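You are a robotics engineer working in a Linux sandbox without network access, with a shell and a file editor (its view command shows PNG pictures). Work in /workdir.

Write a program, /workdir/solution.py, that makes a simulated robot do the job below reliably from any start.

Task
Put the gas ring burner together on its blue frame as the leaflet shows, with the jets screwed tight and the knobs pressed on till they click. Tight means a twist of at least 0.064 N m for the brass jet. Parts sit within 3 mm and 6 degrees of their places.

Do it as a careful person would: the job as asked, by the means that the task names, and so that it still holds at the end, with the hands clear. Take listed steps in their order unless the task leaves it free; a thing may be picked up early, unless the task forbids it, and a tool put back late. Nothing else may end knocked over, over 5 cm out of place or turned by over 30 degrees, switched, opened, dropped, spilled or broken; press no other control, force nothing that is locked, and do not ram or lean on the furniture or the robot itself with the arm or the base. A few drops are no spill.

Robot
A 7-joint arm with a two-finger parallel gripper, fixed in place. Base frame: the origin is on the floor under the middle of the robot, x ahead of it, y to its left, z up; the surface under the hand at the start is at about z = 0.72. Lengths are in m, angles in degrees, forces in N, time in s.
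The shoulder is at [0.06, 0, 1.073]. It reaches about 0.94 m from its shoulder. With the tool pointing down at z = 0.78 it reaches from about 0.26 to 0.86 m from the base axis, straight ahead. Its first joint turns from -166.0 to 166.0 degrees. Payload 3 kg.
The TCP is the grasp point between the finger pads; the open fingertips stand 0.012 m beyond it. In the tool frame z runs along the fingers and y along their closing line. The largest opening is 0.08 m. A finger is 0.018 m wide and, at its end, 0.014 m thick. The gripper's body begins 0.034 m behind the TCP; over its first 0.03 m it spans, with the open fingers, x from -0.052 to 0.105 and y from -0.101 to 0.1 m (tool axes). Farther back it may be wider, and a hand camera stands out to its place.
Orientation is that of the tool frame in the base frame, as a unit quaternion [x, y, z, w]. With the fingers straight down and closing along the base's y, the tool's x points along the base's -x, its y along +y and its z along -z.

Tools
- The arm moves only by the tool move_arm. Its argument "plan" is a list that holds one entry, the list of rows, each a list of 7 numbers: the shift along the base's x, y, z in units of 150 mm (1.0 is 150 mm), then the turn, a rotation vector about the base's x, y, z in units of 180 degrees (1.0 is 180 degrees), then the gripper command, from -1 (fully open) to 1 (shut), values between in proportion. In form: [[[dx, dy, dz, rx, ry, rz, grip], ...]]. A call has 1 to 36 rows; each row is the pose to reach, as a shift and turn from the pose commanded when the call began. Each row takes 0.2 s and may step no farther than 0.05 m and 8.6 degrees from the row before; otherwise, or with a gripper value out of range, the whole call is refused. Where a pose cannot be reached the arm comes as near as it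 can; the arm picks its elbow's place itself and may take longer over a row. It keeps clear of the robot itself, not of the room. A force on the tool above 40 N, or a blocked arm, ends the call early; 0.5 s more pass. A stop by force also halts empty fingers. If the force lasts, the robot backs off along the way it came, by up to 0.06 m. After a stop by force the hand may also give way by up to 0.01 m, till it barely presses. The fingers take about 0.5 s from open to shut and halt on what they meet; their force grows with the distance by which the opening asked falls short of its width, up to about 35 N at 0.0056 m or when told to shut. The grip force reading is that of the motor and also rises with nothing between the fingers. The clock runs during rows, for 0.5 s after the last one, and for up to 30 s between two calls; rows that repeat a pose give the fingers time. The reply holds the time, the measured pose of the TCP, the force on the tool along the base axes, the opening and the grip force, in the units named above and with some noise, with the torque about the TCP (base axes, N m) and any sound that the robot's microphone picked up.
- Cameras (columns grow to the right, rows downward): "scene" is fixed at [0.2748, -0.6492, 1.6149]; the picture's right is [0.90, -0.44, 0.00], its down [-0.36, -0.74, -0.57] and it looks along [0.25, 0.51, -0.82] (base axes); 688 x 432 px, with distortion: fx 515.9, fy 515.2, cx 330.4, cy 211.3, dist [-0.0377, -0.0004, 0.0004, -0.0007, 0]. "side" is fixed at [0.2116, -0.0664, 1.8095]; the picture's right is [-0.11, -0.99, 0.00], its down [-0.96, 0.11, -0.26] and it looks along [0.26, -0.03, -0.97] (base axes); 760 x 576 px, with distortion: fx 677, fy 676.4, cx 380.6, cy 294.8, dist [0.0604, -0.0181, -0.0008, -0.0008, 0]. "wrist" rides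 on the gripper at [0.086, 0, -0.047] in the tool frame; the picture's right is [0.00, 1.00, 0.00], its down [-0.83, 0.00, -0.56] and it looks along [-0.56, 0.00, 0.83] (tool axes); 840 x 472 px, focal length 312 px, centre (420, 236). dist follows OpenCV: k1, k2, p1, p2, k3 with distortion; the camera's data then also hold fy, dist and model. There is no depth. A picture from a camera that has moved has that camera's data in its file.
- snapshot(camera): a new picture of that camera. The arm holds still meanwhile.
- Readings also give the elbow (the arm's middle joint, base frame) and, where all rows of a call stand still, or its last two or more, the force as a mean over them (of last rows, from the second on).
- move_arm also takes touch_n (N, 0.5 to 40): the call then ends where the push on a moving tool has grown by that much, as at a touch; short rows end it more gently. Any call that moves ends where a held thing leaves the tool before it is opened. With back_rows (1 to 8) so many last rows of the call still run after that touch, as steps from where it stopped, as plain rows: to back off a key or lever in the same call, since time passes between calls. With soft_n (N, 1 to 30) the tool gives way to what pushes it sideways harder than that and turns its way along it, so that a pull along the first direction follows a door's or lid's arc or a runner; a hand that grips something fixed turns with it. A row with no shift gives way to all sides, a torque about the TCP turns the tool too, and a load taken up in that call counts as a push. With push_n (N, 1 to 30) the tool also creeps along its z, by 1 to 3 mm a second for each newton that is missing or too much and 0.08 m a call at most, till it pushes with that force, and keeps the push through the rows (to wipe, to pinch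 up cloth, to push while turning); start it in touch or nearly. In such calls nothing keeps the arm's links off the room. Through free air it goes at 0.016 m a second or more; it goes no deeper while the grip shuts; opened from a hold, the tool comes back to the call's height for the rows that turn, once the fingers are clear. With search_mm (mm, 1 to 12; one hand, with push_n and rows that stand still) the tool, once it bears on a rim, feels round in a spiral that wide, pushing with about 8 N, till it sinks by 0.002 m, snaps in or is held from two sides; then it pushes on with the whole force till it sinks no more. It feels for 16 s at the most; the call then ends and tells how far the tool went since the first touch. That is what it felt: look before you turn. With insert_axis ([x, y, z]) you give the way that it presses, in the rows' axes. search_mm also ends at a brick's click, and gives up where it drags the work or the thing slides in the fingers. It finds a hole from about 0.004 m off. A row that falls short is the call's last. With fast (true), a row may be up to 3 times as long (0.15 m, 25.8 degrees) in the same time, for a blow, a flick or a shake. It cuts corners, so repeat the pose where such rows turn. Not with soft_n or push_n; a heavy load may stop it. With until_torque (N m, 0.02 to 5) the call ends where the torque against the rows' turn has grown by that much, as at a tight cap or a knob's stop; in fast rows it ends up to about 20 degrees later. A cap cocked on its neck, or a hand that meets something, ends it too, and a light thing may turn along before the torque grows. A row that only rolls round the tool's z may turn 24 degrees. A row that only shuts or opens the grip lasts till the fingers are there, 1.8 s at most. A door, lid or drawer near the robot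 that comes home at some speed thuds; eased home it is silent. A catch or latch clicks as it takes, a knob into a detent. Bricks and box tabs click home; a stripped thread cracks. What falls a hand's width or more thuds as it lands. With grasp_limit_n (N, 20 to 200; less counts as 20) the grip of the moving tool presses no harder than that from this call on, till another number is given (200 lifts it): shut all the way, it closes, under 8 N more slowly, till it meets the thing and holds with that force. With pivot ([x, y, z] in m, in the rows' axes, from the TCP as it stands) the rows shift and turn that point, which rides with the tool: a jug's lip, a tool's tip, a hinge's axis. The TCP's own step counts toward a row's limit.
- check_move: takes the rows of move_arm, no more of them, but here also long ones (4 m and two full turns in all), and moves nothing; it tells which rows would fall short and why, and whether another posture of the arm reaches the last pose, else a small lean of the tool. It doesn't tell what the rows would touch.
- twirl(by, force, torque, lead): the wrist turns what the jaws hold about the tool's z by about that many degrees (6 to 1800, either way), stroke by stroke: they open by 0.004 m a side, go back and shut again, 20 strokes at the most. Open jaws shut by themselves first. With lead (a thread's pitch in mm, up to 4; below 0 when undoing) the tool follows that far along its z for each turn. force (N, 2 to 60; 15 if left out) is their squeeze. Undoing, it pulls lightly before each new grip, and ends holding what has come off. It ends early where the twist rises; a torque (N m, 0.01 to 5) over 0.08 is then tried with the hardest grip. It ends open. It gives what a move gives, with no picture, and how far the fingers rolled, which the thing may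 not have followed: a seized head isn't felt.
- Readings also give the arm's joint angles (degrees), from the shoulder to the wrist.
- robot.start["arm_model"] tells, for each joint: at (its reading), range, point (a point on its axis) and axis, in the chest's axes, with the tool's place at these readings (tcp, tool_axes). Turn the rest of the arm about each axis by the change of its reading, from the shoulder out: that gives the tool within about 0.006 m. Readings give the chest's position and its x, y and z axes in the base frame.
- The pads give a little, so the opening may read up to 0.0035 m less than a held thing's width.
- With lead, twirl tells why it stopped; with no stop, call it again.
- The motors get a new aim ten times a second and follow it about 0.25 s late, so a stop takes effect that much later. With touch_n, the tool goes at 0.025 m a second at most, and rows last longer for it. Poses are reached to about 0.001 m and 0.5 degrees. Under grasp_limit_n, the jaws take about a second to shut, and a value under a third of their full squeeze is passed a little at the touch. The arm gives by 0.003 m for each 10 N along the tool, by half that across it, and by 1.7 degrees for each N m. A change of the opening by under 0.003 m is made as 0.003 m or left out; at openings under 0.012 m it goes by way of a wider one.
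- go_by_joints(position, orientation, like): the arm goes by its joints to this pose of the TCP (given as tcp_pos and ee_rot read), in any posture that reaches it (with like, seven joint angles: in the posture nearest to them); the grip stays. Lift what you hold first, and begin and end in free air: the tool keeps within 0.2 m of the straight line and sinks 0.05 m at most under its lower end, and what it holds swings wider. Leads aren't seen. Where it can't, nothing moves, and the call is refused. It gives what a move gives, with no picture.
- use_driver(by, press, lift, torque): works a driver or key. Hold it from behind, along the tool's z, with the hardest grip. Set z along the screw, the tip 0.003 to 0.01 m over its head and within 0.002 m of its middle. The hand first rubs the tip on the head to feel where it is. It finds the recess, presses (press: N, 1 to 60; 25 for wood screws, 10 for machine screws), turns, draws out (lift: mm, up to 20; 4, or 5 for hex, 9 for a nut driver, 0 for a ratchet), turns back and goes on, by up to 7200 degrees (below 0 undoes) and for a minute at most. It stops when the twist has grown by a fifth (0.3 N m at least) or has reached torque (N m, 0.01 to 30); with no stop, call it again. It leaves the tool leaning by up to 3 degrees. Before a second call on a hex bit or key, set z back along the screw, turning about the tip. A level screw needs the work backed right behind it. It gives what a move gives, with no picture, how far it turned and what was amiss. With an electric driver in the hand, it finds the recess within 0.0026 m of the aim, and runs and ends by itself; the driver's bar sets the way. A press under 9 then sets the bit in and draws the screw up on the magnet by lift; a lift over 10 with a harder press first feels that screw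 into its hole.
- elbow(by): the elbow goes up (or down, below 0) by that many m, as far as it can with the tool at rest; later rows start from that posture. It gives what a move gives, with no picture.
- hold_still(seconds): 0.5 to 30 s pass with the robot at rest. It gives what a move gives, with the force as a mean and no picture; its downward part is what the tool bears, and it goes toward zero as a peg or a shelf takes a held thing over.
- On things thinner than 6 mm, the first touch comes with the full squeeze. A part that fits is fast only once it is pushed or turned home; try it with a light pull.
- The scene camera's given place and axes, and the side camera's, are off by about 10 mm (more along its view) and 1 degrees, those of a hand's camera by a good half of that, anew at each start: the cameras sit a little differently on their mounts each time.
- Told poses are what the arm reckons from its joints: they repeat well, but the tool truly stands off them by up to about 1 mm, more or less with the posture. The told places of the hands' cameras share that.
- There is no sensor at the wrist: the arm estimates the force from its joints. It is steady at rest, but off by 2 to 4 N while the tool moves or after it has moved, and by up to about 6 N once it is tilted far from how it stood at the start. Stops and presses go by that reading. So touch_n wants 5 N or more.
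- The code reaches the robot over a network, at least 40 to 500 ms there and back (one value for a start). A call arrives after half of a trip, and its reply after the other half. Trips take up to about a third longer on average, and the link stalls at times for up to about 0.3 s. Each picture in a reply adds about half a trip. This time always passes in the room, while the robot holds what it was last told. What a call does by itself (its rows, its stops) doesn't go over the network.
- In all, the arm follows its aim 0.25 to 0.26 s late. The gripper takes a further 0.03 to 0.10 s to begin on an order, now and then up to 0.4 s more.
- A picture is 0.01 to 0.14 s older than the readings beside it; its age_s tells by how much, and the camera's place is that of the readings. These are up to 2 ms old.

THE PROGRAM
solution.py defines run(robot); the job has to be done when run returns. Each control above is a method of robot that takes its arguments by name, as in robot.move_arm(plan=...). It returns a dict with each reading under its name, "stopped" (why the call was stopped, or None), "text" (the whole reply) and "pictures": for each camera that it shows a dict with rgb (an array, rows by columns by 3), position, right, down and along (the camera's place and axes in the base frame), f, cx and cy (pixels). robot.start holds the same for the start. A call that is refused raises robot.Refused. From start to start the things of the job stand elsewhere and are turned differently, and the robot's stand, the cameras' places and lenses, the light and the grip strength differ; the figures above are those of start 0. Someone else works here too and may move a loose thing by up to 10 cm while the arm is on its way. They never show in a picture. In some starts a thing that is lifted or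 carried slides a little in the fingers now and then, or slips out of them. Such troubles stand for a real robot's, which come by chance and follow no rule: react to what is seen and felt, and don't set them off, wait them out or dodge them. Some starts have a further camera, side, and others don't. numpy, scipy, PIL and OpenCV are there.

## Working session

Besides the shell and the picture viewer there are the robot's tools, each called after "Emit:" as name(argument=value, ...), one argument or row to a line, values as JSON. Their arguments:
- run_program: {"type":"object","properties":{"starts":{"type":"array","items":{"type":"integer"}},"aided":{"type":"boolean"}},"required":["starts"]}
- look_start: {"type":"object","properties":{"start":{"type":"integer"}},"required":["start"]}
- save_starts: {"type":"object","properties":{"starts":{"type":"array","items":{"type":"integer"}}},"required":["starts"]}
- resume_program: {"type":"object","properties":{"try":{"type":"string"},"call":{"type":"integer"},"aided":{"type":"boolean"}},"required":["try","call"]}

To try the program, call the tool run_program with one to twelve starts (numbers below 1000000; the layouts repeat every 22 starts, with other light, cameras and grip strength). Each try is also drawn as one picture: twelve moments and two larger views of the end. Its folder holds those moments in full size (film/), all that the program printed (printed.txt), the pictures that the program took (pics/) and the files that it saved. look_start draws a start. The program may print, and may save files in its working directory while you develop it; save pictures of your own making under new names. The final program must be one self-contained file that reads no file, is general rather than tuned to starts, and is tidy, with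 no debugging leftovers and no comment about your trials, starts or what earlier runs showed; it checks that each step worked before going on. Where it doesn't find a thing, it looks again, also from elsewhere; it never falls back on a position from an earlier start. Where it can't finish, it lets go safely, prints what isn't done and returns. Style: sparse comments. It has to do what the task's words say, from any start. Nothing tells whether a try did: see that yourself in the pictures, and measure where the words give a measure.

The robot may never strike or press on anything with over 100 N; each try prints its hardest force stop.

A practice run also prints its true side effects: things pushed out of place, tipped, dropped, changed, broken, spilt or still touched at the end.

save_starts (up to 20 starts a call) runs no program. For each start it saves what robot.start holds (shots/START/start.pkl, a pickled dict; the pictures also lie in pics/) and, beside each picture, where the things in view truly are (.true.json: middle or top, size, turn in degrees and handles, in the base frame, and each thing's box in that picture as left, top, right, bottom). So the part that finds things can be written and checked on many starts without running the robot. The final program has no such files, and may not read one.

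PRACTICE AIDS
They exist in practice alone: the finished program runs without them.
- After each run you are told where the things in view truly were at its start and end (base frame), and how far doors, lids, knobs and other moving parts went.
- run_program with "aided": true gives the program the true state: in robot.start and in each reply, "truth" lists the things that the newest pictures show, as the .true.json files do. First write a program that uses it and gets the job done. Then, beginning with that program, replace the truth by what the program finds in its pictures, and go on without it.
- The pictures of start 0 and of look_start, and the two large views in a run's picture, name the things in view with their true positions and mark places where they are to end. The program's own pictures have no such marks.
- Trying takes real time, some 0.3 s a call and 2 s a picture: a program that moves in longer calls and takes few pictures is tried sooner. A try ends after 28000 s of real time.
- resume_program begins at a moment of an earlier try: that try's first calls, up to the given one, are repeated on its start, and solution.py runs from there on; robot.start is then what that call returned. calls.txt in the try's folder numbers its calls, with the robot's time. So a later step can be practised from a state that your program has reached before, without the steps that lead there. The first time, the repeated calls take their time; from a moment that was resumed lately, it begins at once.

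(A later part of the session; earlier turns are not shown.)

```bash
cd /workdir; cat src/f2_maps.py src/f3_search.py src/f4_hunt.py
```

```text
# ---------------------------------------------------------------- searching the worktop

def ramp(x, low, high):
    return np.clip((x - low) / (high - low), 0, 1)


def tint(view, name):
    """How much each pixel looks like a material, from 0 to 1."""
    r, g, b = cv2.split(view.rgb + 0.02)
    if name == "blue":
        return ramp((b - r) / (b + r), 0.08, 0.18)
    if name == "red":
        return ramp((r - g) / (r + g), 0.22, 0.32)
    if name == "brass":
        return ramp((r - b) / (r + b), 0.12, 0.28) * ramp((r - g) / (r + g), 0.32, 0.24)
    level = np.log(view.channel("light") + 0.02)
    if name == "level":
        return level
    if name == "steel":
        detail = np.abs(level - cv2.GaussianBlur(level, (0, 0), 2.5))
        return ramp(detail - 3.5 * np.median(detail), 0.005, 0.045)
    small = cv2.resize(level, None, fx=0.125, fy=0.125, interpolation=cv2.INTER_AREA)
    ground = cv2.resize(median_filter(small, 23), level.shape[::-1])
    return ramp(ground - level, 0.15, 0.5) * ramp(np.abs(r - b) / (r + b), 0.25, 0.15)


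def blot(view, solids):
    """A picture that is 1 where the solids are seen."""
    mask = np.zeros(view.size[::-1], np.uint8)
    for solid in solids:
        solid = solid[(solid - view.cam.p) @ view.cam.R[:, 2] > 0.01]
        if len(solid) > 2:
            cv2.fillConvexPoly(mask, cv2.convexHull(np.clip(view.project(solid), -9999, 9999).round().astype(np.int32)), 1)
    return mask


class Chart:
    """A level grid on which pictures from several places are laid over each other."""

    def __init__(self, pose, xs, ys, cell):
        self.cell = cell
        x, y = np.meshgrid(np.arange(*xs, cell), np.arange(*ys, cell), indexing="ij")
        self.points = pose(np.stack([x, y, 0 * x], -1) * MM)

    def lay(self, views, name, height, hidden):
        """A material's mean over the views, and how many of them see each cell."""
        points, total, count = self.points + height * MM * UP, 0, 0
        for view, mask in zip(views, hidden):
            uv = view.project(points)
            seen = view.inside(uv) & ((points - view.cam.p) @ view.cam.R[:, 2] > 0.02) & (view.sample(mask, uv) == 0)
            total, count = total + view.sample(tint(view, name), uv) * seen, count + seen
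        return (total / np.maximum(count, 1)).astype(np.float32), count

    def mean(self, layer, inside, size):
        """The layer's mean over the seen cells of the patch where inside(x, y) holds, round each cell."""
        values, count = layer
        n = int(size / self.cell) + 1
        x, y = np.meshgrid(*[np.arange(-n, n + 1) * self.cell] * 2, indexing="ij")
        patch = inside(x, y).astype(np.float32)
        total, seen = (cv2.filter2D(a, -1, patch / patch.sum(), borderType=cv2.BORDER_CONSTANT)
                       for a in (values, (count > 0).astype(np.float32)))
        return total / np.maximum(seen, 0.05), seen

    def contrast(self, layer, inner, outer, rim):
        """By how much a disc or ring stands out from the band round it."""
        def band(x, y):
            r = np.hypot(x, y)
            return ((r > outer + 2) & (r < outer + 2 + rim)) | ((r < inner - 2) & (r > inner - 2 - rim))

        within, seen = self.mean(layer, lambda x, y: (np.hypot(x, y) >= inner) & (np.hypot(x, y) <= outer), outer)
        return (within - self.mean(layer, band, outer + rim + 2)[0]) * (seen > 0.5)

    def peaks(self, score, floor, apart, most):
        score, found = score.copy(), []
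        while len(found) < most and score.max() > floor:
            at = self.points[np.unravel_index(score.argmax(), score.shape)]
            found.append((at, float(score.max())))
            score[np.linalg.norm(self.points - at, axis=-1) < apart * MM] = floor
        return found


def finger_blots(views):
    return [blot(v, [v.hand(c) for c in finger_covers(v.opening)] if v.hand else []) for v in views]


def spot_frame(views):
    """The middle of the largest blue disc on the worktop, or None."""
    chart = Chart(Pose([0, 0, TABLE]), (-200, 1100), (-1000, 1000), 5)
    scores = [chart.contrast(chart.lay([v], "blue", 22, [m]), 0, 100, 30) for v, m in zip(views, finger_blots(views))]
    found = chart.peaks(np.max(scores, axis=0), 0.35, 100, 1)
    return found[0][0] if found else None


# Material, height, inner and outer radius of the patch that gives a part away.
PATCHES = {RING: ("dark", 22, 48, 78), LARGE_CROWN: ("brass", 14, 53, 74), HEAD: ("dark", 20, 0, 26),
           SMALL_CROWN: ("brass", 12, 0, 22), KNOB: ("red", 14, 0, 14), JET: ("brass", 7, 0, 6)}


class Search:
    """Finds the parts that the bench does not know yet in a set of pictures."""

    def __init__(self, eyes, views):
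        self.eyes, self.bench, self.views = eyes, eyes.bench, views
        self.chart = Chart(self.bench.origin, *WORKTOP, 2)

    def lay(self, name, height):
        known = [h for t in self.bench.things if t is not self.bench.held for h in t.hulls()]
        known += [self.bench.origin(h) for h in STRANGERS]
        return self.chart.lay(self.views, name, height, [blot(v, known + self.eyes.covers(v)) for v in self.views])

    def guesses(self, kind, most):
        """Groups of poses, one group for each spot where such a part may be."""
        chart = self.chart
        if kind is RACK:
            layer, turns = self.lay("brass", 8), np.arange(0, 180, 10)

            def board(turn, grown):
                c, s = np.cos(np.radians(turn)), np.sin(np.radians(turn))
                return chart.mean(layer, lambda x, y: (abs(c * x + s * y) < 38 + grown) & (abs(c * y - s * x) < 83 + grown), 110)

            scores = np.array([(2.7 * board(a, 0)[0] - 2.4 * board(a, 10)[0]) * (board(a, 0)[1] > 0.4) for a in turns])
            for at, _ in chart.peaks(scores.max(axis=0), 0.25, 60, most):
                cell = np.unravel_index(np.linalg.norm(chart.points - at, axis=-1).argmin(), scores.shape[1:])
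                yaw = self.bench.origin.yaw + turns[scores[:, cell[0], cell[1]].argmax()]
                yield [Pose(at, rz(yaw + a)) * Pose([0.0153, 0, 0]) for a in (0, 180)]
        elif kind is SLEEVE:
            layer = self.lay("level", 36)
            rim, seen = chart.mean(layer, lambda x, y: abs(np.hypot(x, y) - 10.8) < 1.5, 13)
            hole, seen_hole = chart.mean(layer, lambda x, y: np.hypot(x, y) < 7, 8)
            for at, _ in chart.peaks((rim - hole) * (seen > 0.7) * (seen_hole > 0.7), 0.25, 20, most):
                yield [Pose(at)]
        else:
            name, height, inner, outer = PATCHES[kind]
            for at, _ in chart.peaks(chart.contrast(self.lay(name, height), inner, outer, 8), 0.12, 1.5 * outer + 5, most):
                yield rests(kind, at)

    def find(self, kind):
        bench, found = self.bench, []
        for poses in self.guesses(kind, bench.lacks(kind) + 3):
            thing = Thing(kind, poses[0])
            fit = self.eyes.settle(thing, self.views, poses)
            if DEBUG and fit.share > .45: print('  found', kind.name, np.round(fit.pose.p, 3), '%.0f share %.2f n %d err %.2f' % (fit.pose.yaw, fit.share, fit.count, fit.error), fit.sound)
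            if fit.sound:
                thing.pose = fit.pose
                found.append((fit.quality, thing))
        for _, thing in sorted(found, key=lambda f: -f[0]):
            if bench.lacks(kind) and all(norm(t.middle - thing.middle) > 0.012 for t in bench.all(kind)):
                bench.things.append(thing)

    def find_supports(self):
        bench = self.bench
        known = bench.all(SUPPORT)
        fresh = [Thing(SUPPORT, rack.pose * slot) for rack in bench.all(RACK) for slot in SLOTS]
        fresh = [t for t in fresh if all(norm(t.middle - other.middle) > 0.012 for other in known)]
        bench.things += fresh
        fits = [self.eyes.settle(thing, self.views, doubt=3) for thing in fresh]
        for thing, fit in sorted(zip(fresh, fits), key=lambda pair: pair[1].quality):
            if DEBUG: print('  found support', np.round(fit.pose.p, 3), '%.0f share %.2f n %d err %.2f' % (fit.pose.yaw, fit.share, fit.count, fit.error), fit.sound)
            thing.pose = fit.pose
            if not fit.sound or len(bench.all(SUPPORT)) > 4:
                bench.things.remove(thing)

    def run(self):
        for kind in filter(self.bench.lacks, BY_SIZE):
            if kind is SUPPORT:
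                self.find_supports()
            else:
                self.find(kind)


MATERIALS = {JET: "brass", SMALL_CROWN: "brass", LARGE_CROWN: "brass", RACK: "brass", KNOB: "red", SLEEVE: "steel",
             RING: "dark", HEAD: "dark", SUPPORT: "dark"}
FITTINGS = {"brass": [lathe((10, 22), (10, 37), at=at, n=8) for at in STUDS] + [lathe((10, 30), (10, 47), at=at, n=8) for at in STEMS]
            + [block([-137, -121], [-95, -58], [6, 26])], "red": [], "dark": SOCKET_WALLS, "steel": SOCKET_WALLS}


def disc(radius):
    return cv2.getStructuringElement(cv2.MORPH_ELLIPSE, (2 * radius + 1, 2 * radius + 1))


class Hunt:
    """Finds a part that has been dropped or moved, however it lies."""

    def __init__(self, eyes, views, kind):
        self.eyes, self.bench, self.views, self.kind = eyes, eyes.bench, views, kind
        self.random = np.random.default_rng(int(eyes.arm.reply["clock"]))
        self.signs = [self.evidence(view) for view in views]
        self.body = np.array([self.point_in(solid) for solid in itertools.islice(itertools.cycle(kind.hulls), 96)])

    def point_in(self, solid):
        a, b = self.random.choice(solid, 2)
        return 0.9 * (a + (b - a) * self.random.uniform()) + 0.1 * solid.mean(axis=0)

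    def evidence(self, view):
        """1 where a pixel shows the part's material, -1 where it does not, and 0 where it cannot tell."""
        bench, material = self.bench, MATERIALS[self.kind]
        others = [t for t in bench.things if t.kind is not FRAME]
        confusing = {"steel": ("steel", "dark", None), "dark": ("steel", "dark")}.get(material, [material])
        alike = [h for t in others if MATERIALS.get(t.kind) in confusing for h in t.hulls()]
        alike += [bench.frame.pose(h) for h in FITTINGS[material]] + [bench.origin(h) for h in STRANGERS]
        worktop = bench.origin(block(np.arange(-400, 300, 20), np.arange(-480, 600, 20), [0]))
        unknown = blot(view, alike) | (1 - blot(view, [worktop]))
        unknown = cv2.dilate(unknown, disc(2)) | cv2.dilate(finger_blots([view])[0], disc(6))
        known, share = blot(view, [h for t in others if t.kind is not LEAFLET for h in t.hulls()]), tint(view, material)
        if material == "steel":
            blue = tint(view, "blue")
            edges = cv2.dilate(known | unknown, disc(3)) | cv2.dilate(blot(view, bench.frame.hulls()), disc(5))
            share = cv2.erode(cv2.morphologyEx(share * (1 - edges), cv2.MORPH_CLOSE, disc(13)), disc(2))
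            share = np.maximum(share, blot(view, bench.frame.hulls())) * (1 - blue) * (1 - tint(view, "brass"))
        sign = np.maximum(2 * share - 1, np.where(known, -0.3, -1))
        sign[blot(view, [h for t in bench.all(LEAFLET) for h in t.hulls()]) & (sign > 0.7) > 0] = 0.7
        sign = cv2.GaussianBlur((sign * (1 - unknown)).astype(np.float32), (0, 0), 1.2)
        sign[[0, -1]], sign[:, [0, -1]] = 0, 0
        return sign

    def votes(self, points):
        return sum(view.sample(sign, np.clip(view.project(points), -9, 9999)) for view, sign in zip(self.views, self.signs))

    def spots(self, most, near=None):
        """Points that seem to lie within such a part, the likeliest first."""
        bench, size = self.bench, {JET: 5, SUPPORT: 5}.get(self.kind, 10)
        if near is None:
            chart = Chart(bench.origin, (-405, 300), (-480, 600), 3)
        else:
            chart = Chart(Pose([*near[:2], bench.top]), (-70, 70), (-70, 70), 2)
        heights = np.arange(0.6 * size, 110, 1.2 * size)
        ball = disc(size // chart.cell).astype(np.float32)
        scores = np.array([cv2.filter2D(self.votes(chart.points + h * MM * UP), -1, ball / ball.sum()) - h / 200 for h in heights])
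        chart.points[..., 2] += heights[scores.argmax(axis=0)] * MM
        buried = bench.distance(chart.points.reshape(-1, 3)).reshape(scores.shape[1:]) < -3 * MM
        return chart.peaks(scores.max(axis=0) * ~buried, 0.5, 30 + self.kind.radius / MM, most)

    def patches(self, spot):
        """For each picture that has one, some pixels of the patch of material at a spot, and their scale."""
        for view, sign in zip(self.views, self.signs):
            uv, scale = view.project(spot), norm(spot - view.cam.p) / view.focal[0]
            labels = cv2.connectedComponents(cv2.morphologyEx((sign > 0.3).astype(np.uint8), cv2.MORPH_OPEN, disc(1)))[1]
            label = labels[int(uv[1]), int(uv[0])] if view.inside(uv) else 0
            if label:
                pixels = np.argwhere(labels == label)[:, ::-1]
                pixels = pixels[np.linalg.norm(pixels - uv, axis=1) * scale < 2 * self.kind.radius + self.kind.height]
                yield view, self.random.choice(pixels, 24).astype(np.float32), scale

    def poses(self, spot):
        """Unlike poses in which the part covers its material in all pictures, by climbing from random ones."""
        kind, random, n = self.kind, self.random, 1000 if self.kind is SUPPORT else 240
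        middle = self.body.mean(axis=0)
        body, patches = self.body - middle, list(self.patches(spot))

        def merit(p, R):
            points = body @ R.transpose(0, 2, 1) + p[:, None]
            low = (points[..., 2].min(axis=1) - self.bench.top) / MM
            total = self.votes(points).mean(axis=1) - 0.1 * np.maximum(0, -low) - 0.01 * np.clip(low - 3, 0, 10)
            for view, pixels, scale in patches:
                uv = view.project(points[:, :48]).astype(np.float32)
                gaps = ((uv[..., :1] - pixels[:, 0]) ** 2 + (uv[..., 1:] - pixels[:, 1]) ** 2).min(axis=1)
                total -= ramp(np.sqrt(gaps) * scale, 0.1 * kind.radius, 0.4 * kind.radius).mean(axis=1)
            return total

        level = [np.eye(3), rx(180), LYING, LYING @ rz(180)]
        R = np.array([rz(random.uniform(0, 360)) @ level[k % 4] if k < 0.6 * n else Rotation.from_quat(random.normal(size=4)).as_matrix()
                      for k in range(n)])
        p = spot - np.einsum("nij,nj->ni", R, random.choice(body, n)) * (1 if kind.radius > 0.04 else 0.4)
        score = merit(p, R)
        for k, pace in enumerate(np.geomspace(1, 0.1, 80)):
            angles = random.normal(size=n) * np.where(random.uniform(size=n) < 0.25, 120, 30 * pace)
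            R2 = R @ Rotation.from_rotvec(np.eye(3)[random.integers(3, size=n)] * angles[:, None], degrees=True).as_matrix()
            p2 = p + np.einsum("nij,nj->ni", R - R2, random.choice(body, n))
            p2 += random.normal(size=(n, 3)) * random.uniform(size=(n, 1)) * pace * (0.003 + kind.radius / 6)
            score2 = merit(p2, R2)
            better = score2 > score
            p[better], R[better], score[better] = p2[better], R2[better], score2[better]
            if k in (30, 55):
                keep = np.tile(np.argsort(-score)[:n // 2], 2)
                p, R, score = p[keep], R[keep], score[keep]
        found, (axes, most) = [], ([0, 2], 12) if kind in (SUPPORT, RACK) else ([2], 5)
        for k in np.argsort(-score):
            pose = Pose(p[k] - R[k] @ middle, R[k])
            if len(found) < most and all(norm((pose.R - f.R)[:, axes]) > 0.7 or norm(pose.p - f.p) > 0.03 for f in found):
                found.append(pose)
        return found

    def can_rest(self, pose):
        """Whether the part could stay so: balanced on the worktop, or borne by something."""
        kind, bench = self.kind, self.bench
        corners, body = pose(kind.points), pose(self.body)
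        low = corners[:, 2].min() - bench.top
        gaps = bench.distance(np.vstack([body, corners])) / MM
        feet = cv2.convexHull((corners[corners[:, 2] < bench.top + low + 2.5 * MM, :2] / MM).astype(np.float32))
        balanced = low < 2.5 * MM and cv2.pointPolygonTest(feet, tuple(body.mean(axis=0)[:2] / MM), True) > -4
        upset = kind in (RING, LARGE_CROWN, RACK) and pose.lean > 80
        return low > -2.5 * MM and not upset and (balanced or gaps.min() < 3.5) and np.mean(gaps[:len(body)] < -5) < 0.4

    def identify(self, spot):
        """The part near a spot, or None."""
        eyes, kind, views = self.eyes, self.kind, self.views
        thing, fits, level = Thing(kind, Pose()), [], []
        for pose in self.poses(spot):
            for thing.pose in [pose] + [end_for_end(kind, pose)] * (kind not in (SUPPORT, RACK, SLEEVE)):
                fits.append(eyes.measure(thing, views, None, (4, 4, 4, 12, 12, 15), (8, 6, 4, 3, 2, 2)))
        for fit in sorted(fits, key=lambda f: -f.quality)[:6]:
            thing.pose = levelled(kind, fit.pose, self.bench.top)
            level.append(eyes.settle(thing, views, doubt=3))
        if DEBUG: print('   best share %.2f' % max(f.share for f in fits + level))
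        fits = [f for f in fits + level if f.sound and f.count > 30 and self.can_rest(f.pose)
                and self.votes(f.pose(self.body)[None]).mean() > 0.3]
        if not fits:
            return None
        best = max(fits, key=lambda f: f.quality + 0.1 * (f in level))
        thing.pose, thing.tumbled = end_for_end(kind, best.pose) if kind is SLEEVE and best.pose.lean > 100 else best.pose, True
        thing.pose = eyes.right_way(thing, views)
        if DEBUG: print('  hunted', kind.name, np.round(thing.middle, 3), 'low %.1f' % ((thing.foot[2] - self.bench.top) / MM), '%.2f/%.2f n %d' % (best.share, best.error, best.count), eyes.arm.robot.versus(kind, thing.pose, views[0]))
        return thing
```

```bash
cd /workdir; cat src/g_grasps.py src/h_survey.py
```

```text
# ---------------------------------------------------------------- ways to hold the parts

AROUND = range(0, 360, 15)
LEANS = (0, -10, 10, -20, 20, -30, 30, -40, 42)
# For an upright part: its width, and the height of the fingertips over its foot.
WAISTS = {SLEEVE: (25, 17), HEAD: (56, 14), SMALL_CROWN: (47.6, 7.5), KNOB: (31, 4)}
# For a fallen part: widths, and the heights at which it has them.
GIRTHS = {JET: [(15.2, 5)], SLEEVE: [(25, 22)], HEAD: [(56, 19), (32, 4)], SMALL_CROWN: [(47.6, 10)], KNOB: [(31, 12)]}
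# The lean from which a part still rights itself.
RIGHTS_ITSELF = {JET: 28, SLEEVE: 19, HEAD: 12, SMALL_CROWN: 25, KNOB: 28, RING: 4, LARGE_CROWN: 4, SUPPORT: 1.5}


def finger_depth(R):
    """How far the fingers' lowest corner is under the TCP, in mm."""
    return 12 * abs(R[2, 2]) + 9 * abs(R[2, 0])


def pinch(point, R, below, x=0.0):
    """The tool with `point` (mm) at `x` across the pads and the fingers' lowest corner `below` mm under it."""
    z = (below - finger_depth(R) - R[2, 0] * x) / R[2, 2]
    return Pose((np.array(point) - R @ [x, 0, z]) * MM, R)


def waist_pinch(kind, R):
    """The tool right over the middle of an upright round part, which would squirt out if pinched short of that."""
    return Pose([0, 0, (WAISTS[kind][1] + finger_depth(R)) * MM], R)


def low_pinch(thing, point, R):
    """The tool in a part's axes, pinching one of its points (mm) with the fingertips just over its lowest."""
    point = thing.pose(np.multiply(point, MM)) / MM
    height = point[2] - thing.pose(thing.kind.points)[:, 2].min() / MM
    return thing.pose.inv() * pinch(point, R, np.clip(height - 1.8, 2.2, 8), -4.9 * R[2, 0])


def both_gaps(hands, width):
    """Each (hand, cost) with a roomy opening and, for tight places, a narrow one."""
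    return [Grasp(hand, width, width + play, cost + extra) for hand, cost in hands for play, extra in ((14, 0), (7, 0.2))]


def mounting_grasps(kind):
    """Grasps with which an upright part can be mounted, in its own axes."""
    if kind in (RING, LARGE_CROWN):
        middle, width, z, below = (63, 34, 16, 8) if kind is RING else (63.7, 25, 11, 3.4)
        return both_gaps([(Pose(R=rz(a)) * pinch((0, middle, z), tool(yaw, tilt), below), abs(tilt) / 5)
                          for a in AROUND for yaw in (0, 180) for tilt in (0, -10, 10, -20)], width)
    if kind is SUPPORT:
        return both_gaps([(pinch((-3, 0, 70), tool(yaw, tilt), 11), abs(tilt) / 10) for yaw in (0, 180) for tilt in LEANS], 8)
    if kind is JET:
        return both_gaps([(pinch((0, 0, 6), tool(yaw), 4.2), 0) for yaw in range(0, 360, 60)], 13.5)
    return both_gaps([(waist_pinch(kind, tool(yaw, tilt)), abs(tilt) / 10) for yaw in AROUND for tilt in LEANS], WAISTS[kind][0])


def from_above(R):
    return R[2, 2] < -0.62 and abs(R[2, 1]) < 0.6


def free_grasps(thing, pinches, on_pads):
    """Grasps for (point, closing line, width, cost) pinches, square to the part or with the hand level.

    Each pinched point is tried at the (x, z) places `on_pads`.
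    """
    pose, low, grasps = thing.pose, thing.foot[2] / MM, []
    for point, closing, width, cost in pinches:
        point, hands = pose(np.multiply(point, MM)) / MM, []
        for line in (pose.R @ closing, -pose.R @ closing):
            slope = np.degrees(np.arcsin(np.clip(line[2], -1, 1)))
            for roll, tilt in itertools.product({slope, 0} if abs(slope) > 5 else [slope], range(-45, 46, 15)):
                R = rz(heading(line) - 90) @ rx(roll) @ tool(0, tilt)
                for across, along in on_pads if from_above(R) and abs(slope - roll) < (35 if thing.kind is SUPPORT else 10) else ():
                    lowest = pinch(point, R, point[2] - low - 1.8, across).p / MM
                    along = max(along, (point - lowest) @ R[:, 2])
                    if along < 12.6:
                        hands.append((pose.inv() * Pose((point - R @ [across, 0, along]) * MM, R),
                                      cost + abs(roll) / 20 + abs(slope - roll) / 10 + np.hypot(across, along) / 10))
        grasps += both_gaps(hands, width)
        grasps += [Grasp(hand, width, width + 24, more + 0.4) for hand, more in hands if thing.kind is SUPPORT]
    return grasps


def support_pinches(by_edges, by_faces):
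    ways = [(p, 2, 10) if p[0] < -10 else (p, 0, 20) for p in by_edges] + [(p, 1, 8) for p in by_faces]
    return [((x, 0, z), np.eye(3)[axis], width, np.hypot(x + 6, z - 48) / 20) for (x, z), axis, width in ways]


def round_pinches(thing):
    """Across a turned part, starting from where that is level, and from end to end."""
    kind, level = thing.kind, heading(thing.pose.R[2]) + 90
    turns = range(0, 180, 10) if abs(thing.pose.lean - 90) > 50 else (0, -12, 12, -25, 25)
    girths = GIRTHS[kind] + [(25, 7), (25, 14), (25, 29)] * (kind is SLEEVE)
    return [((0, 0, z), rz(level + a)[:, 0], width, 1) for width, z in girths for a in turns] + \
        [((0, 0, kind.height / MM / 2), UP, kind.height / MM, 2)]


def handling_grasps(thing):
    """Grasps that will do to move a part or to stand it up, in its own axes."""
    kind, pose = thing.kind, thing.pose

    def hands(point, yaws, tilts, cost=0.0):
        return [(low_pinch(thing, point, tool(yaw, tilt)), cost + abs(tilt) / 50) for yaw in yaws for tilt in tilts]

    if kind is JET and pose.lean < 10:
        return both_gaps(hands((0, 0, 6), pose.yaw + np.arange(0, 360, 60), LEANS), 13.5)
    grasps = [g for g in mounting_grasps(kind) if kind is not JET and from_above(pose.R @ g.hand.R)]
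    if pose.lean < 10:
        return grasps
    along = heading(pose.R[:, 2])
    for width, z in GIRTHS.get(kind, ()):
        yaws = (along, along + 180) if pose.lean < 170 else AROUND
        grasps += both_gaps(hands((0, 0, z), yaws, (55, 50, 45, 40, 35, 20, 10, 0, -10, -20, -25, -30, -35)), width)
    if kind in GIRTHS and abs(pose.lean - 90) < 25:
        grasps += both_gaps(hands((0, 0, kind.height / MM / 2), (along + 90, along - 90), LEANS, 1.0), kind.height / MM)
    if kind is SUPPORT:
        grasps += free_grasps(thing, support_pinches([(0, 46), (0, 38)], [(0, 70), (0, 45)]), [(0, 2), (-8, 6), (8, 6)])
    return grasps


def tight_grasps(thing):
    """A close-meshed choice of grasps, for a part that is hemmed in."""
    kind, grasps = thing.kind, []
    ways = [(tool(yaw, tilt), 1 + abs(tilt) / 50) for yaw in range(0, 360, 5) for tilt in range(-30, 46, 5)]
    if kind is SUPPORT:
        post, arm = range(5, 80, 10), [(-40, 77), (-30, 75.5), (-20, 74)]
        pinches = support_pinches([(0, z) for z in post] + arm, list(itertools.product((-6, 6), post)) + arm)
        return free_grasps(thing, pinches, [(0, 3), (0, 9), (-8, 8), (8, 8), (0, 12.5), (-5, 12.5), (5, 12.5)])
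    if kind is JET:
        grasps = [Grasp(low_pinch(thing, (0, 0, 7), R), 16.5, 27, cost) for R, cost in ways]
    if kind in GIRTHS and thing.pose.lean > 10:
        return grasps + free_grasps(thing, round_pinches(thing), [(0, 4), (0, 9.5), (-6, 9), (6, 9)])
    if kind in WAISTS:
        width, higher = WAISTS[kind][0], 4 * MM * (kind is SLEEVE)
        return [Grasp(waist_pinch(kind, R).raised(higher), width, width + 7, cost) for R, cost in ways]
    return grasps


def swept_grasps(thing):
    """Off-centre grasps, which gain reach and room for a part that slides without tipping."""
    if thing.kind is SUPPORT or thing.kind is SLEEVE and abs(thing.pose.lean - 90) > 45:
        return []
    level = [g for g in tight_grasps(thing) if abs((thing.pose.R @ g.hand.R)[2, 1]) < 0.02]
    return [Grasp(g.hand, g.width / MM, 78, g.cost, side * (39 - g.gap / MM / 2)) for g in level for side in (-1, 1)]


def landing(kind, in_hand, spot, R):
    """A held part's pose as it comes down on a spot, with the tool's axes R and the fingertips clear."""
    part = Pose(R=R) * in_hand
    low = min(part(kind.points)[:, 2].min() - 0.5 * MM, (finger_points(0.02) @ R.T)[:, 2].min() - 1.6 * MM)
    return Pose([spot[0], spot[1], spot[2] + part.p[2] - low], part.R)


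def leaving_tilts(kind, grasp):
    """The best tilts of the tool to let go at, with their cost: under 6 the part ends upright, else on its side."""
    in_hand, ways = grasp.hand.inv(), []
    upright = np.degrees(np.arctan2(in_hand.R[0, 2], -in_hand.R[2, 2]))
    for tilt in [upright, wrap(upright + 90), wrap(upright - 90), *range(-40, 64, 4)]:
        goal = landing(kind, in_hand, np.zeros(3), tool(0, tilt))
        if -50 < tilt < 66 and (goal * grasp.hand)(PALM)[:, 2].min() > 4.5 * MM:
            ways.append((goal.lean / 20 if goal.lean < RIGHTS_ITSELF[kind] else 6 + abs(goal.lean - 89) / 4, tilt))
    return sorted(ways)[:3]


# ---------------------------------------------------------------- getting about and finding things

SURVEY = [(-200, -200), (50, -270), (60, 380), (-210, 300)]


class Scout:
    def __init__(self, robot):
        self.arm = Arm(robot)
        self.bench = Bench(self.arm)
        self.eyes = Eyes(self.arm, self.bench)

    def bearing(self, point):
        return heading(point - self.arm.chain.shoulder)

    def travel(self, goal, opening=None):
        arm, bench = self.arm, self.bench
        path = bench.route(goal, opening, roundabout=True)
        if path is None:
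            raise self.mishap(goal, "there is no free way")
        if opening is not None:
            arm.grip = 1 - opening / 0.04
        if not arm.follow(path):
            raise self.mishap(goal, f"the arm was stopped: {arm.stopped}")
        usual = arm.chain.solve(arm.pose)
        if usual is not None and abs(usual[2]) < 8 and norm(arm.chain.forward(usual)[1][3] - arm.reply["elbow"]) > 0.07:
            arm.take(arm.robot.elbow(by=0.3))
        short = norm(arm.pose.p - goal.p) > 3 * MM and not (arm.line(goal) and norm(arm.pose.p - goal.p) < 5 * MM)
        if short or abs(arm.joints[2]) > 85 or abs(arm.joints[4]) > 125:
            self.unwind()
            raise self.mishap(goal, "the arm has got into an awkward posture")

    def mishap(self, hand, why):
        self.bench.mishaps.append(hand)
        return Trouble(why)

    def unwind(self):
        """Takes the arm back to its usual posture, well above the bench."""
        arm, height = self.arm, self.bench.top + 0.33
        for _ in range(3):
            arm.shift(max(0.0, height - arm.pose.p[2]) * UP)
        bearing = self.bearing(arm.pose.p)
        home = Pose(np.r_[(arm.chain.shoulder + 0.45 * rz(bearing)[:, 0])[:2], height], tool(bearing))
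        if arm.pose.p[2] > height - 0.12:
            arm.take(arm.robot.go_by_joints(position=home.p.tolist(), orientation=Rotation.from_matrix(home.R).as_quat().tolist(),
                                            like=arm.chain.solve(home).tolist()))

    def view_of(self, target, distance, turn=0, tilt=0, opening=None):
        """A picture of a point from about that far, turned by about `turn` from the arm's own direction."""
        bench = self.bench
        ways = itertools.product((1, 1.2, 1.45, 1.8), (0, -25, 25, -50, 50, -90, 90), (0, -12, 12, -25, 25, -40))
        ways = sorted(ways, key=lambda w: 100 * (w[0] - 1) + abs(w[1]) / 2 + abs(w[2]))
        for k, (far, swerve, lean) in enumerate(ways[:40] + ways):
            R = tool(self.bearing(target) + turn + swerve, tilt + lean)
            hand = Pose(target - R @ (CAMERA.p + far * distance * CAMERA.R[:, 2]), R)
            if hand.p[2] > max(bench.floor, bench.top + 0.06) and bench.access(hand, 0.08, rise=0.05) > 0.012 and bench.route(hand, opening, k >= 40):
                self.travel(hand, opening)
                return self.eyes.look()
        raise Trouble("no place to look from")

    def find_frame(self, views):
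        arm, eyes = self.arm, self.eyes
        for turn in (0, 0, -40, 40, -80, 80):
            middle = spot_frame(views)
            if middle is None:
                arm.line(Pose(arm.pose.p, tool(self.bearing(arm.pose.p) + turn, -10)))
                views = [View(arm.robot.snapshot(camera="scene")["pictures"]["scene"]), eyes.look()]
                continue
            yaw = self.bearing(middle)
            goal = Pose(middle - rz(yaw)[:, 0] * 0.12 + 0.27 * UP, tool(yaw, 15))
            arm.follow(swing(arm.pose, goal, arm.chain))
            views = [eyes.look()]
            middle = spot_frame(views)
            if middle is not None:
                frame = Thing(FRAME, Pose(middle))
                fits = [eyes.measure(frame, views, Pose(middle, rz(a)), (8, 8, 0, 0, 0, 10), (16, 10, 6, 3), FRAME.outlines[:1])
                        for a in range(0, 360, 15)]
                best = max(fits, key=lambda f: f.share)
                if best.share > 0.7:
                    frame.pose = best.pose
                    return frame, views[0]
        raise Trouble("the blue frame is not to be seen")

    def get_bearings(self):
        """Finds the frame and the camera's true seat; gives pictures of the whole worktop."""
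        arm, bench, eyes = self.arm, self.bench, self.eyes
        first = eyes.wrist_view(arm.robot.start)
        if eyes.find_pads(first):
            first.cam = first.hand * eyes.mount
        fixed = [View(pic) for name, pic in arm.robot.start["pictures"].items() if name != "wrist"]
        bench.frame, overview = self.find_frame(fixed + [first])
        bench.origin = bench.frame.pose
        bench.things = [bench.frame] + [Thing(LEAFLET, bench.origin * Pose([0.12, y, 0])) for y in (-0.14, 0.14)]
        views = [overview] + self.survey()
        middle = bench.frame.pose([-0.04, 0, 0.03])
        views += [self.view_of(middle, 0.22, turn, tilt) for turn, tilt in ((85, 10), (0, -10), (-75, 10))]
        arm.jaws(0.016)
        narrow = eyes.look()
        if eyes.calibrate(views, [first, overview, views[-1], narrow]).share < 0.6:
            raise Trouble("the frame's outline does not fit the pictures")
        for view in views:
            view.cam = view.hand * eyes.mount
        eyes.find_leaflet(views)
        return views

    def survey(self, shift=(0, 0), turn=0):
        return [self.view_of(self.bench.origin([*np.add(at, shift) * MM, 0]), 0.34, turn, 15, 0.08) for at in SURVEY]
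```

```bash
cd /workdir; cat src/i_handle.py
```

```text
# ---------------------------------------------------------------- taking parts up and setting them down

class Handler(Scout):
    def __init__(self, robot):
        super().__init__(robot)
        self.width, self.lost_at, self.setbacks = 0.0, None, 0

    def lose(self, thing, why="is not where it was", near=None):
        """Forgets a part, so that it is looked for afresh."""
        self.lost_at = thing.middle if near is None else near
        self.bench.things.remove(thing)
        return Trouble(f"the {thing.kind.name} {why}")

    def take_stock(self, views):
        """Forgets the loose things that the pictures should show and do not; True if there are none."""
        bench, eyes, all_there = self.bench, self.eyes, True
        for thing in bench.loose() + bench.all(RACK):
            if sum(eyes.sight(v, thing) for v in views) > 4:
                fit = eyes.settle(thing, views, doubt=4, turn=False)
                if fit.share < 0.35:
                    if DEBUG: print('  gone', thing.kind.name, np.round(thing.middle, 3), self.arm.robot.versus(thing.kind, thing.pose, views[0]))
                    self.lose(thing)
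                    all_there = False
                elif fit.share > 0.8 and len(views) > 1:
                    thing.pose = fit.pose
        return all_there

    def inspect(self, thing, grasp):
        """Measures a part from just short of the grasp; True if it is about where it was thought to be."""
        bench, eyes, hand = self.bench, self.eyes, thing.pose * grasp.start
        stands = [hand.shifted(way * far) for far in (0.07, 0.1, 0.14) for way in (-hand.R[:, 2], UP)]
        stands = [p for p in stands if bench.room(p, grasp.gap) > 0.005 and bench.posture(p) is not None]
        if stands:
            self.travel(stands[0], grasp.gap)
            view = eyes.look()
        else:
            view = self.view_of(thing.middle, 0.18, opening=grasp.gap)
        guesses = [thing.pose] + (rests(JET, thing.foot) if thing.kind is JET else [])
        fit = eyes.settle(thing, [view], guesses, turn=False)
        if DEBUG: print('  inspect', thing.kind.name, np.round((fit.pose([0, 0, thing.kind.height / 2]) - thing.middle) / MM, 1), 'share %.2f n %d err %.2f' % (fit.share, fit.count, fit.error), self.arm.robot.versus(thing.kind, fit.pose, view))
        if not fit.sound:
            fit = eyes.settle(thing, [self.view_of(thing.middle, 0.2, 0, 10, 0.08)], guesses, turn=False)
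            if DEBUG: print('  again %.2f' % fit.share)
        if not fit.sound:
            raise self.lose(thing)
        before, thing.pose = thing.pose, fit.pose
        if thing.tumbled:
            thing.pose = eyes.right_way(thing, [view])
        if not self.setbacks and not self.take_stock([view]):
            raise Trouble("something has been moved")
        return norm(before.p - thing.pose.p) < 0.008 and norm(before.R[:, 2] - thing.pose.R[:, 2]) < 0.3

    def still_there(self, thing):
        view = self.eyes.look()
        fit = self.eyes.settle(thing, [view], doubt=2, turn=False)
        if DEBUG: print('  close', np.round((fit.pose.p - thing.pose.p) / MM, 1), '%.2f %d' % (fit.share, fit.count), 'sight %.1f' % self.eyes.sight(view, thing), self.arm.robot.versus(thing.kind, fit.pose, view))
        return not self.eyes.sight(view, thing) or fit.share > 0.5 and norm(fit.pose.p - thing.pose.p) < 3 * MM

    def pick(self, thing, planner):
        """Takes a part up as planner(thing) says, and gives the goal of that plan."""
        plan = planner(thing)
        for wary in (True, True, False, False):
            if not plan:
                break
            steady = self.inspect(thing, plan[0])
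            plan = planner(thing)
            if plan and steady:
                grasp, goal, _ = plan
                self.travel((thing.pose * grasp.start).withdrawn(0.025), grasp.gap)
                if not wary or self.still_there(thing):
                    self.take(thing, grasp)
                    return goal
        raise Trouble(f"the {thing.kind.name} cannot be taken as it lies")

    def take(self, thing, grasp):
        arm, bench, hand = self.arm, self.bench, thing.pose * grasp.start
        if not self.descend(hand):
            arm.line(arm.pose.withdrawn(0.04))
            bench.mishaps.append(hand)
            raise self.lose(thing, "was not reached by the fingers")
        arm.jaws(0)
        if DEBUG: print('  shut %.1f of %.1f' % (arm.opening / MM, grasp.width / MM), 'tilt %.0f roll %.0f' % tuple(np.degrees(np.arcsin(hand.R[2, :2]))), 'grip', arm.reply['grip_force'], 'off', np.round((arm.pose.p - hand.p) / MM, 1))
        if abs(arm.opening - grasp.width) > 3.5 * MM:
            arm.jaws(max(grasp.gap, arm.opening + 4 * MM))
            arm.line(arm.pose.withdrawn(0.04))
            bench.mishaps.append(hand)
            raise self.lose(thing, "was missed by the fingers")
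        bench.held, bench.in_hand, self.width = thing, grasp.hand.inv(), arm.opening
        bench.in_hand.p += (arm.pose.inv() * hand).p * [1, 0, 1]
        if not arm.shift(0.03 * UP, step=0.015):
            raise Trouble(f"the {thing.kind.name} did not come up: {arm.stopped}")

    def descend(self, hand, force=8):
        """Goes to a pose, ready to stop at a touch; True if it got there."""
        for more in (0, 3):
            if self.arm.line(hand, step=0.005, touch_n=force + more) or norm(self.arm.pose.p - hand.p) < 1.2 * MM:
                return True
            if DEBUG: print('  touch %.1f above' % ((self.arm.pose.p - hand.p)[2] / MM), self.arm.stopped[:60], self.arm.force)
        return False

    def holding(self):
        return self.bench.held is not None and self.arm.opening > self.width - 4 * MM

    def check_grip(self, view):
        """Brings what is known of the held part's place between the pads up to date."""
        bench = self.bench
        if not self.holding():
            raise Trouble(f"the {bench.held.kind.name} has slipped out")
        fits = [self.eyes.measure_held(view, *doubt) for doubt in
                ((0.1, 0.4, 0.3), (4, 0.4, 1), (4, 3, 6), (3, 0.6, 4, 5), (3, 0.6, 4, 10))]
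        if DEBUG: print('  held', *['%s %.2f/%.2f' % (np.round(f.x[[0, 2, 4]] * [1e3, 1e3, 1], 1), f.share, f.error) for f in fits], self.arm.robot.versus(bench.held.kind, self.arm.pose * bench.in_hand, view))
        best = fits[int(np.argmax([f.quality - penalty for f, penalty in zip(fits, (0, 0.12, 0.25, 0.2, 0.25))]))]
        if best.sound:
            bench.in_hand = best.pose

    def release(self, rise=0.06):
        arm, bench = self.arm, self.bench
        thing, hand = bench.held, arm.pose
        gaps = [self.width + play * MM for play in (12, 8, 5)]
        gap = next((g for g in gaps if bench.room(hand, g) > 2 * MM), self.width + 3.4 * MM)
        thing.pose, bench.held = hand * bench.in_hand, None
        arm.jaws(gap)
        hooked = any(bench.room(hand.raised(h), gap) < 0 for h in (0.008, 0.016, 0.024))
        clear = hand.shifted(-0.025 * hand.R[:, 2]) if hooked else hand.raised(0.016)
        arm.follow(between(arm.pose, clear, 0.008) + between(clear, clear.raised(rise - 0.016)))

    def resting_goals(self, thing):
        """For each grasp, places to leave a part: upright where that can be done, else where it can be stood up next."""
        bench, kind = self.bench, thing.kind
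        spots, known, righting = bench.free_spots(thing), {}, {}

        def can_be_stood(pose):
            side, key = pose.R[2, 1] > 0, tuple(np.round(np.r_[pose.p / 0.02, 4 * pose.R.ravel()]) + 0.0)
            if side not in righting:
                righting[side] = [g for g in handling_grasps(Thing(kind, pose))[::2] if any(c < 6 for c, _ in leaving_tilts(kind, g))]
            if key not in known:
                known[key] = all(any(bench.access(Pose(pose.p, rz(off) @ pose.R) * g.hand, g.gap, [thing]) > 3 * MM
                                     for g in righting[side]) for off in (0, -8, 8, -16, 16))
            return known[key]

        def goals(grasp):
            ways = itertools.product(leaving_tilts(kind, grasp), range(-180, 180, 30), range(len(spots)))
            nearer = []
            for cost, k, tilt, swerve in sorted((c + abs(s) / 100 + k / 6, k, t, s) for (c, t), s, k in ways)[:120]:
                goal = landing(kind, grasp.hand.inv(), spots[k], tool(self.bearing(spots[k]) + swerve, tilt))
                if goal.lean < 35 or can_be_stood(at_rest(kind, goal, bench.top)):
                    yield cost, goal
                elif all(norm(thing.middle - spot) > 0.15 for spot in spots):
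                    nearer.append((cost + 4, goal))
            yield from nearer
        return goals

    def moving_plan(self, thing):
        goals = self.resting_goals(thing)
        plans = (self.bench.plan(thing, grasps(thing), goals) for grasps in (handling_grasps, tight_grasps, swept_grasps))
        return next(filter(None, plans), None)

    def next_to_move(self, things):
        """One of the parts, if it can be moved; else a neighbour that is in its way."""
        for thing in things:
            if self.moving_plan(thing):
                return thing
        for thing in things:
            for other in self.bench.blockers(thing, handling_grasps(thing) + tight_grasps(thing) + swept_grasps(thing)):
                if self.moving_plan(other):
                    return other
        raise self.lose(things[0], "cannot be got at")

    def set_down(self, goal):
        arm, bench = self.arm, self.bench
        thing, hand = bench.held, goal * bench.in_hand.inv()
        self.travel(hand.raised(0.02))
        self.check_grip(self.eyes.look())
        if goal.lean < 2:
            hand = goal * bench.in_hand.inv()
        hand = landing(thing.kind, bench.in_hand, np.r_[goal.p[:2], bench.top], hand.R) * bench.in_hand.inv()
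        self.descend(hand.raised(-2 * MM * (thing.kind is SUPPORT and goal.lean < 2)), 7)
        if not self.holding():
            raise Trouble(f"the {thing.kind.name} has slipped out")
        self.release(0.04)
        thing.pose = at_rest(thing.kind, thing.pose, bench.top)

    def put_aside(self):
        """Leaves the held part on a free spot of the worktop."""
        bench = self.bench
        thing, grasp = bench.held, Grasp(bench.in_hand.inv(), self.width / MM, 0, 0)
        for _, goal in self.resting_goals(thing)(grasp):
            hand = goal * grasp.hand
            if bench.access(hand, self.width + 3 * MM) > 0 and bench.route(hand.raised(0.02), roundabout=True):
                return self.set_down(goal)
        raise Trouble(f"no place to leave the {thing.kind.name}")
```

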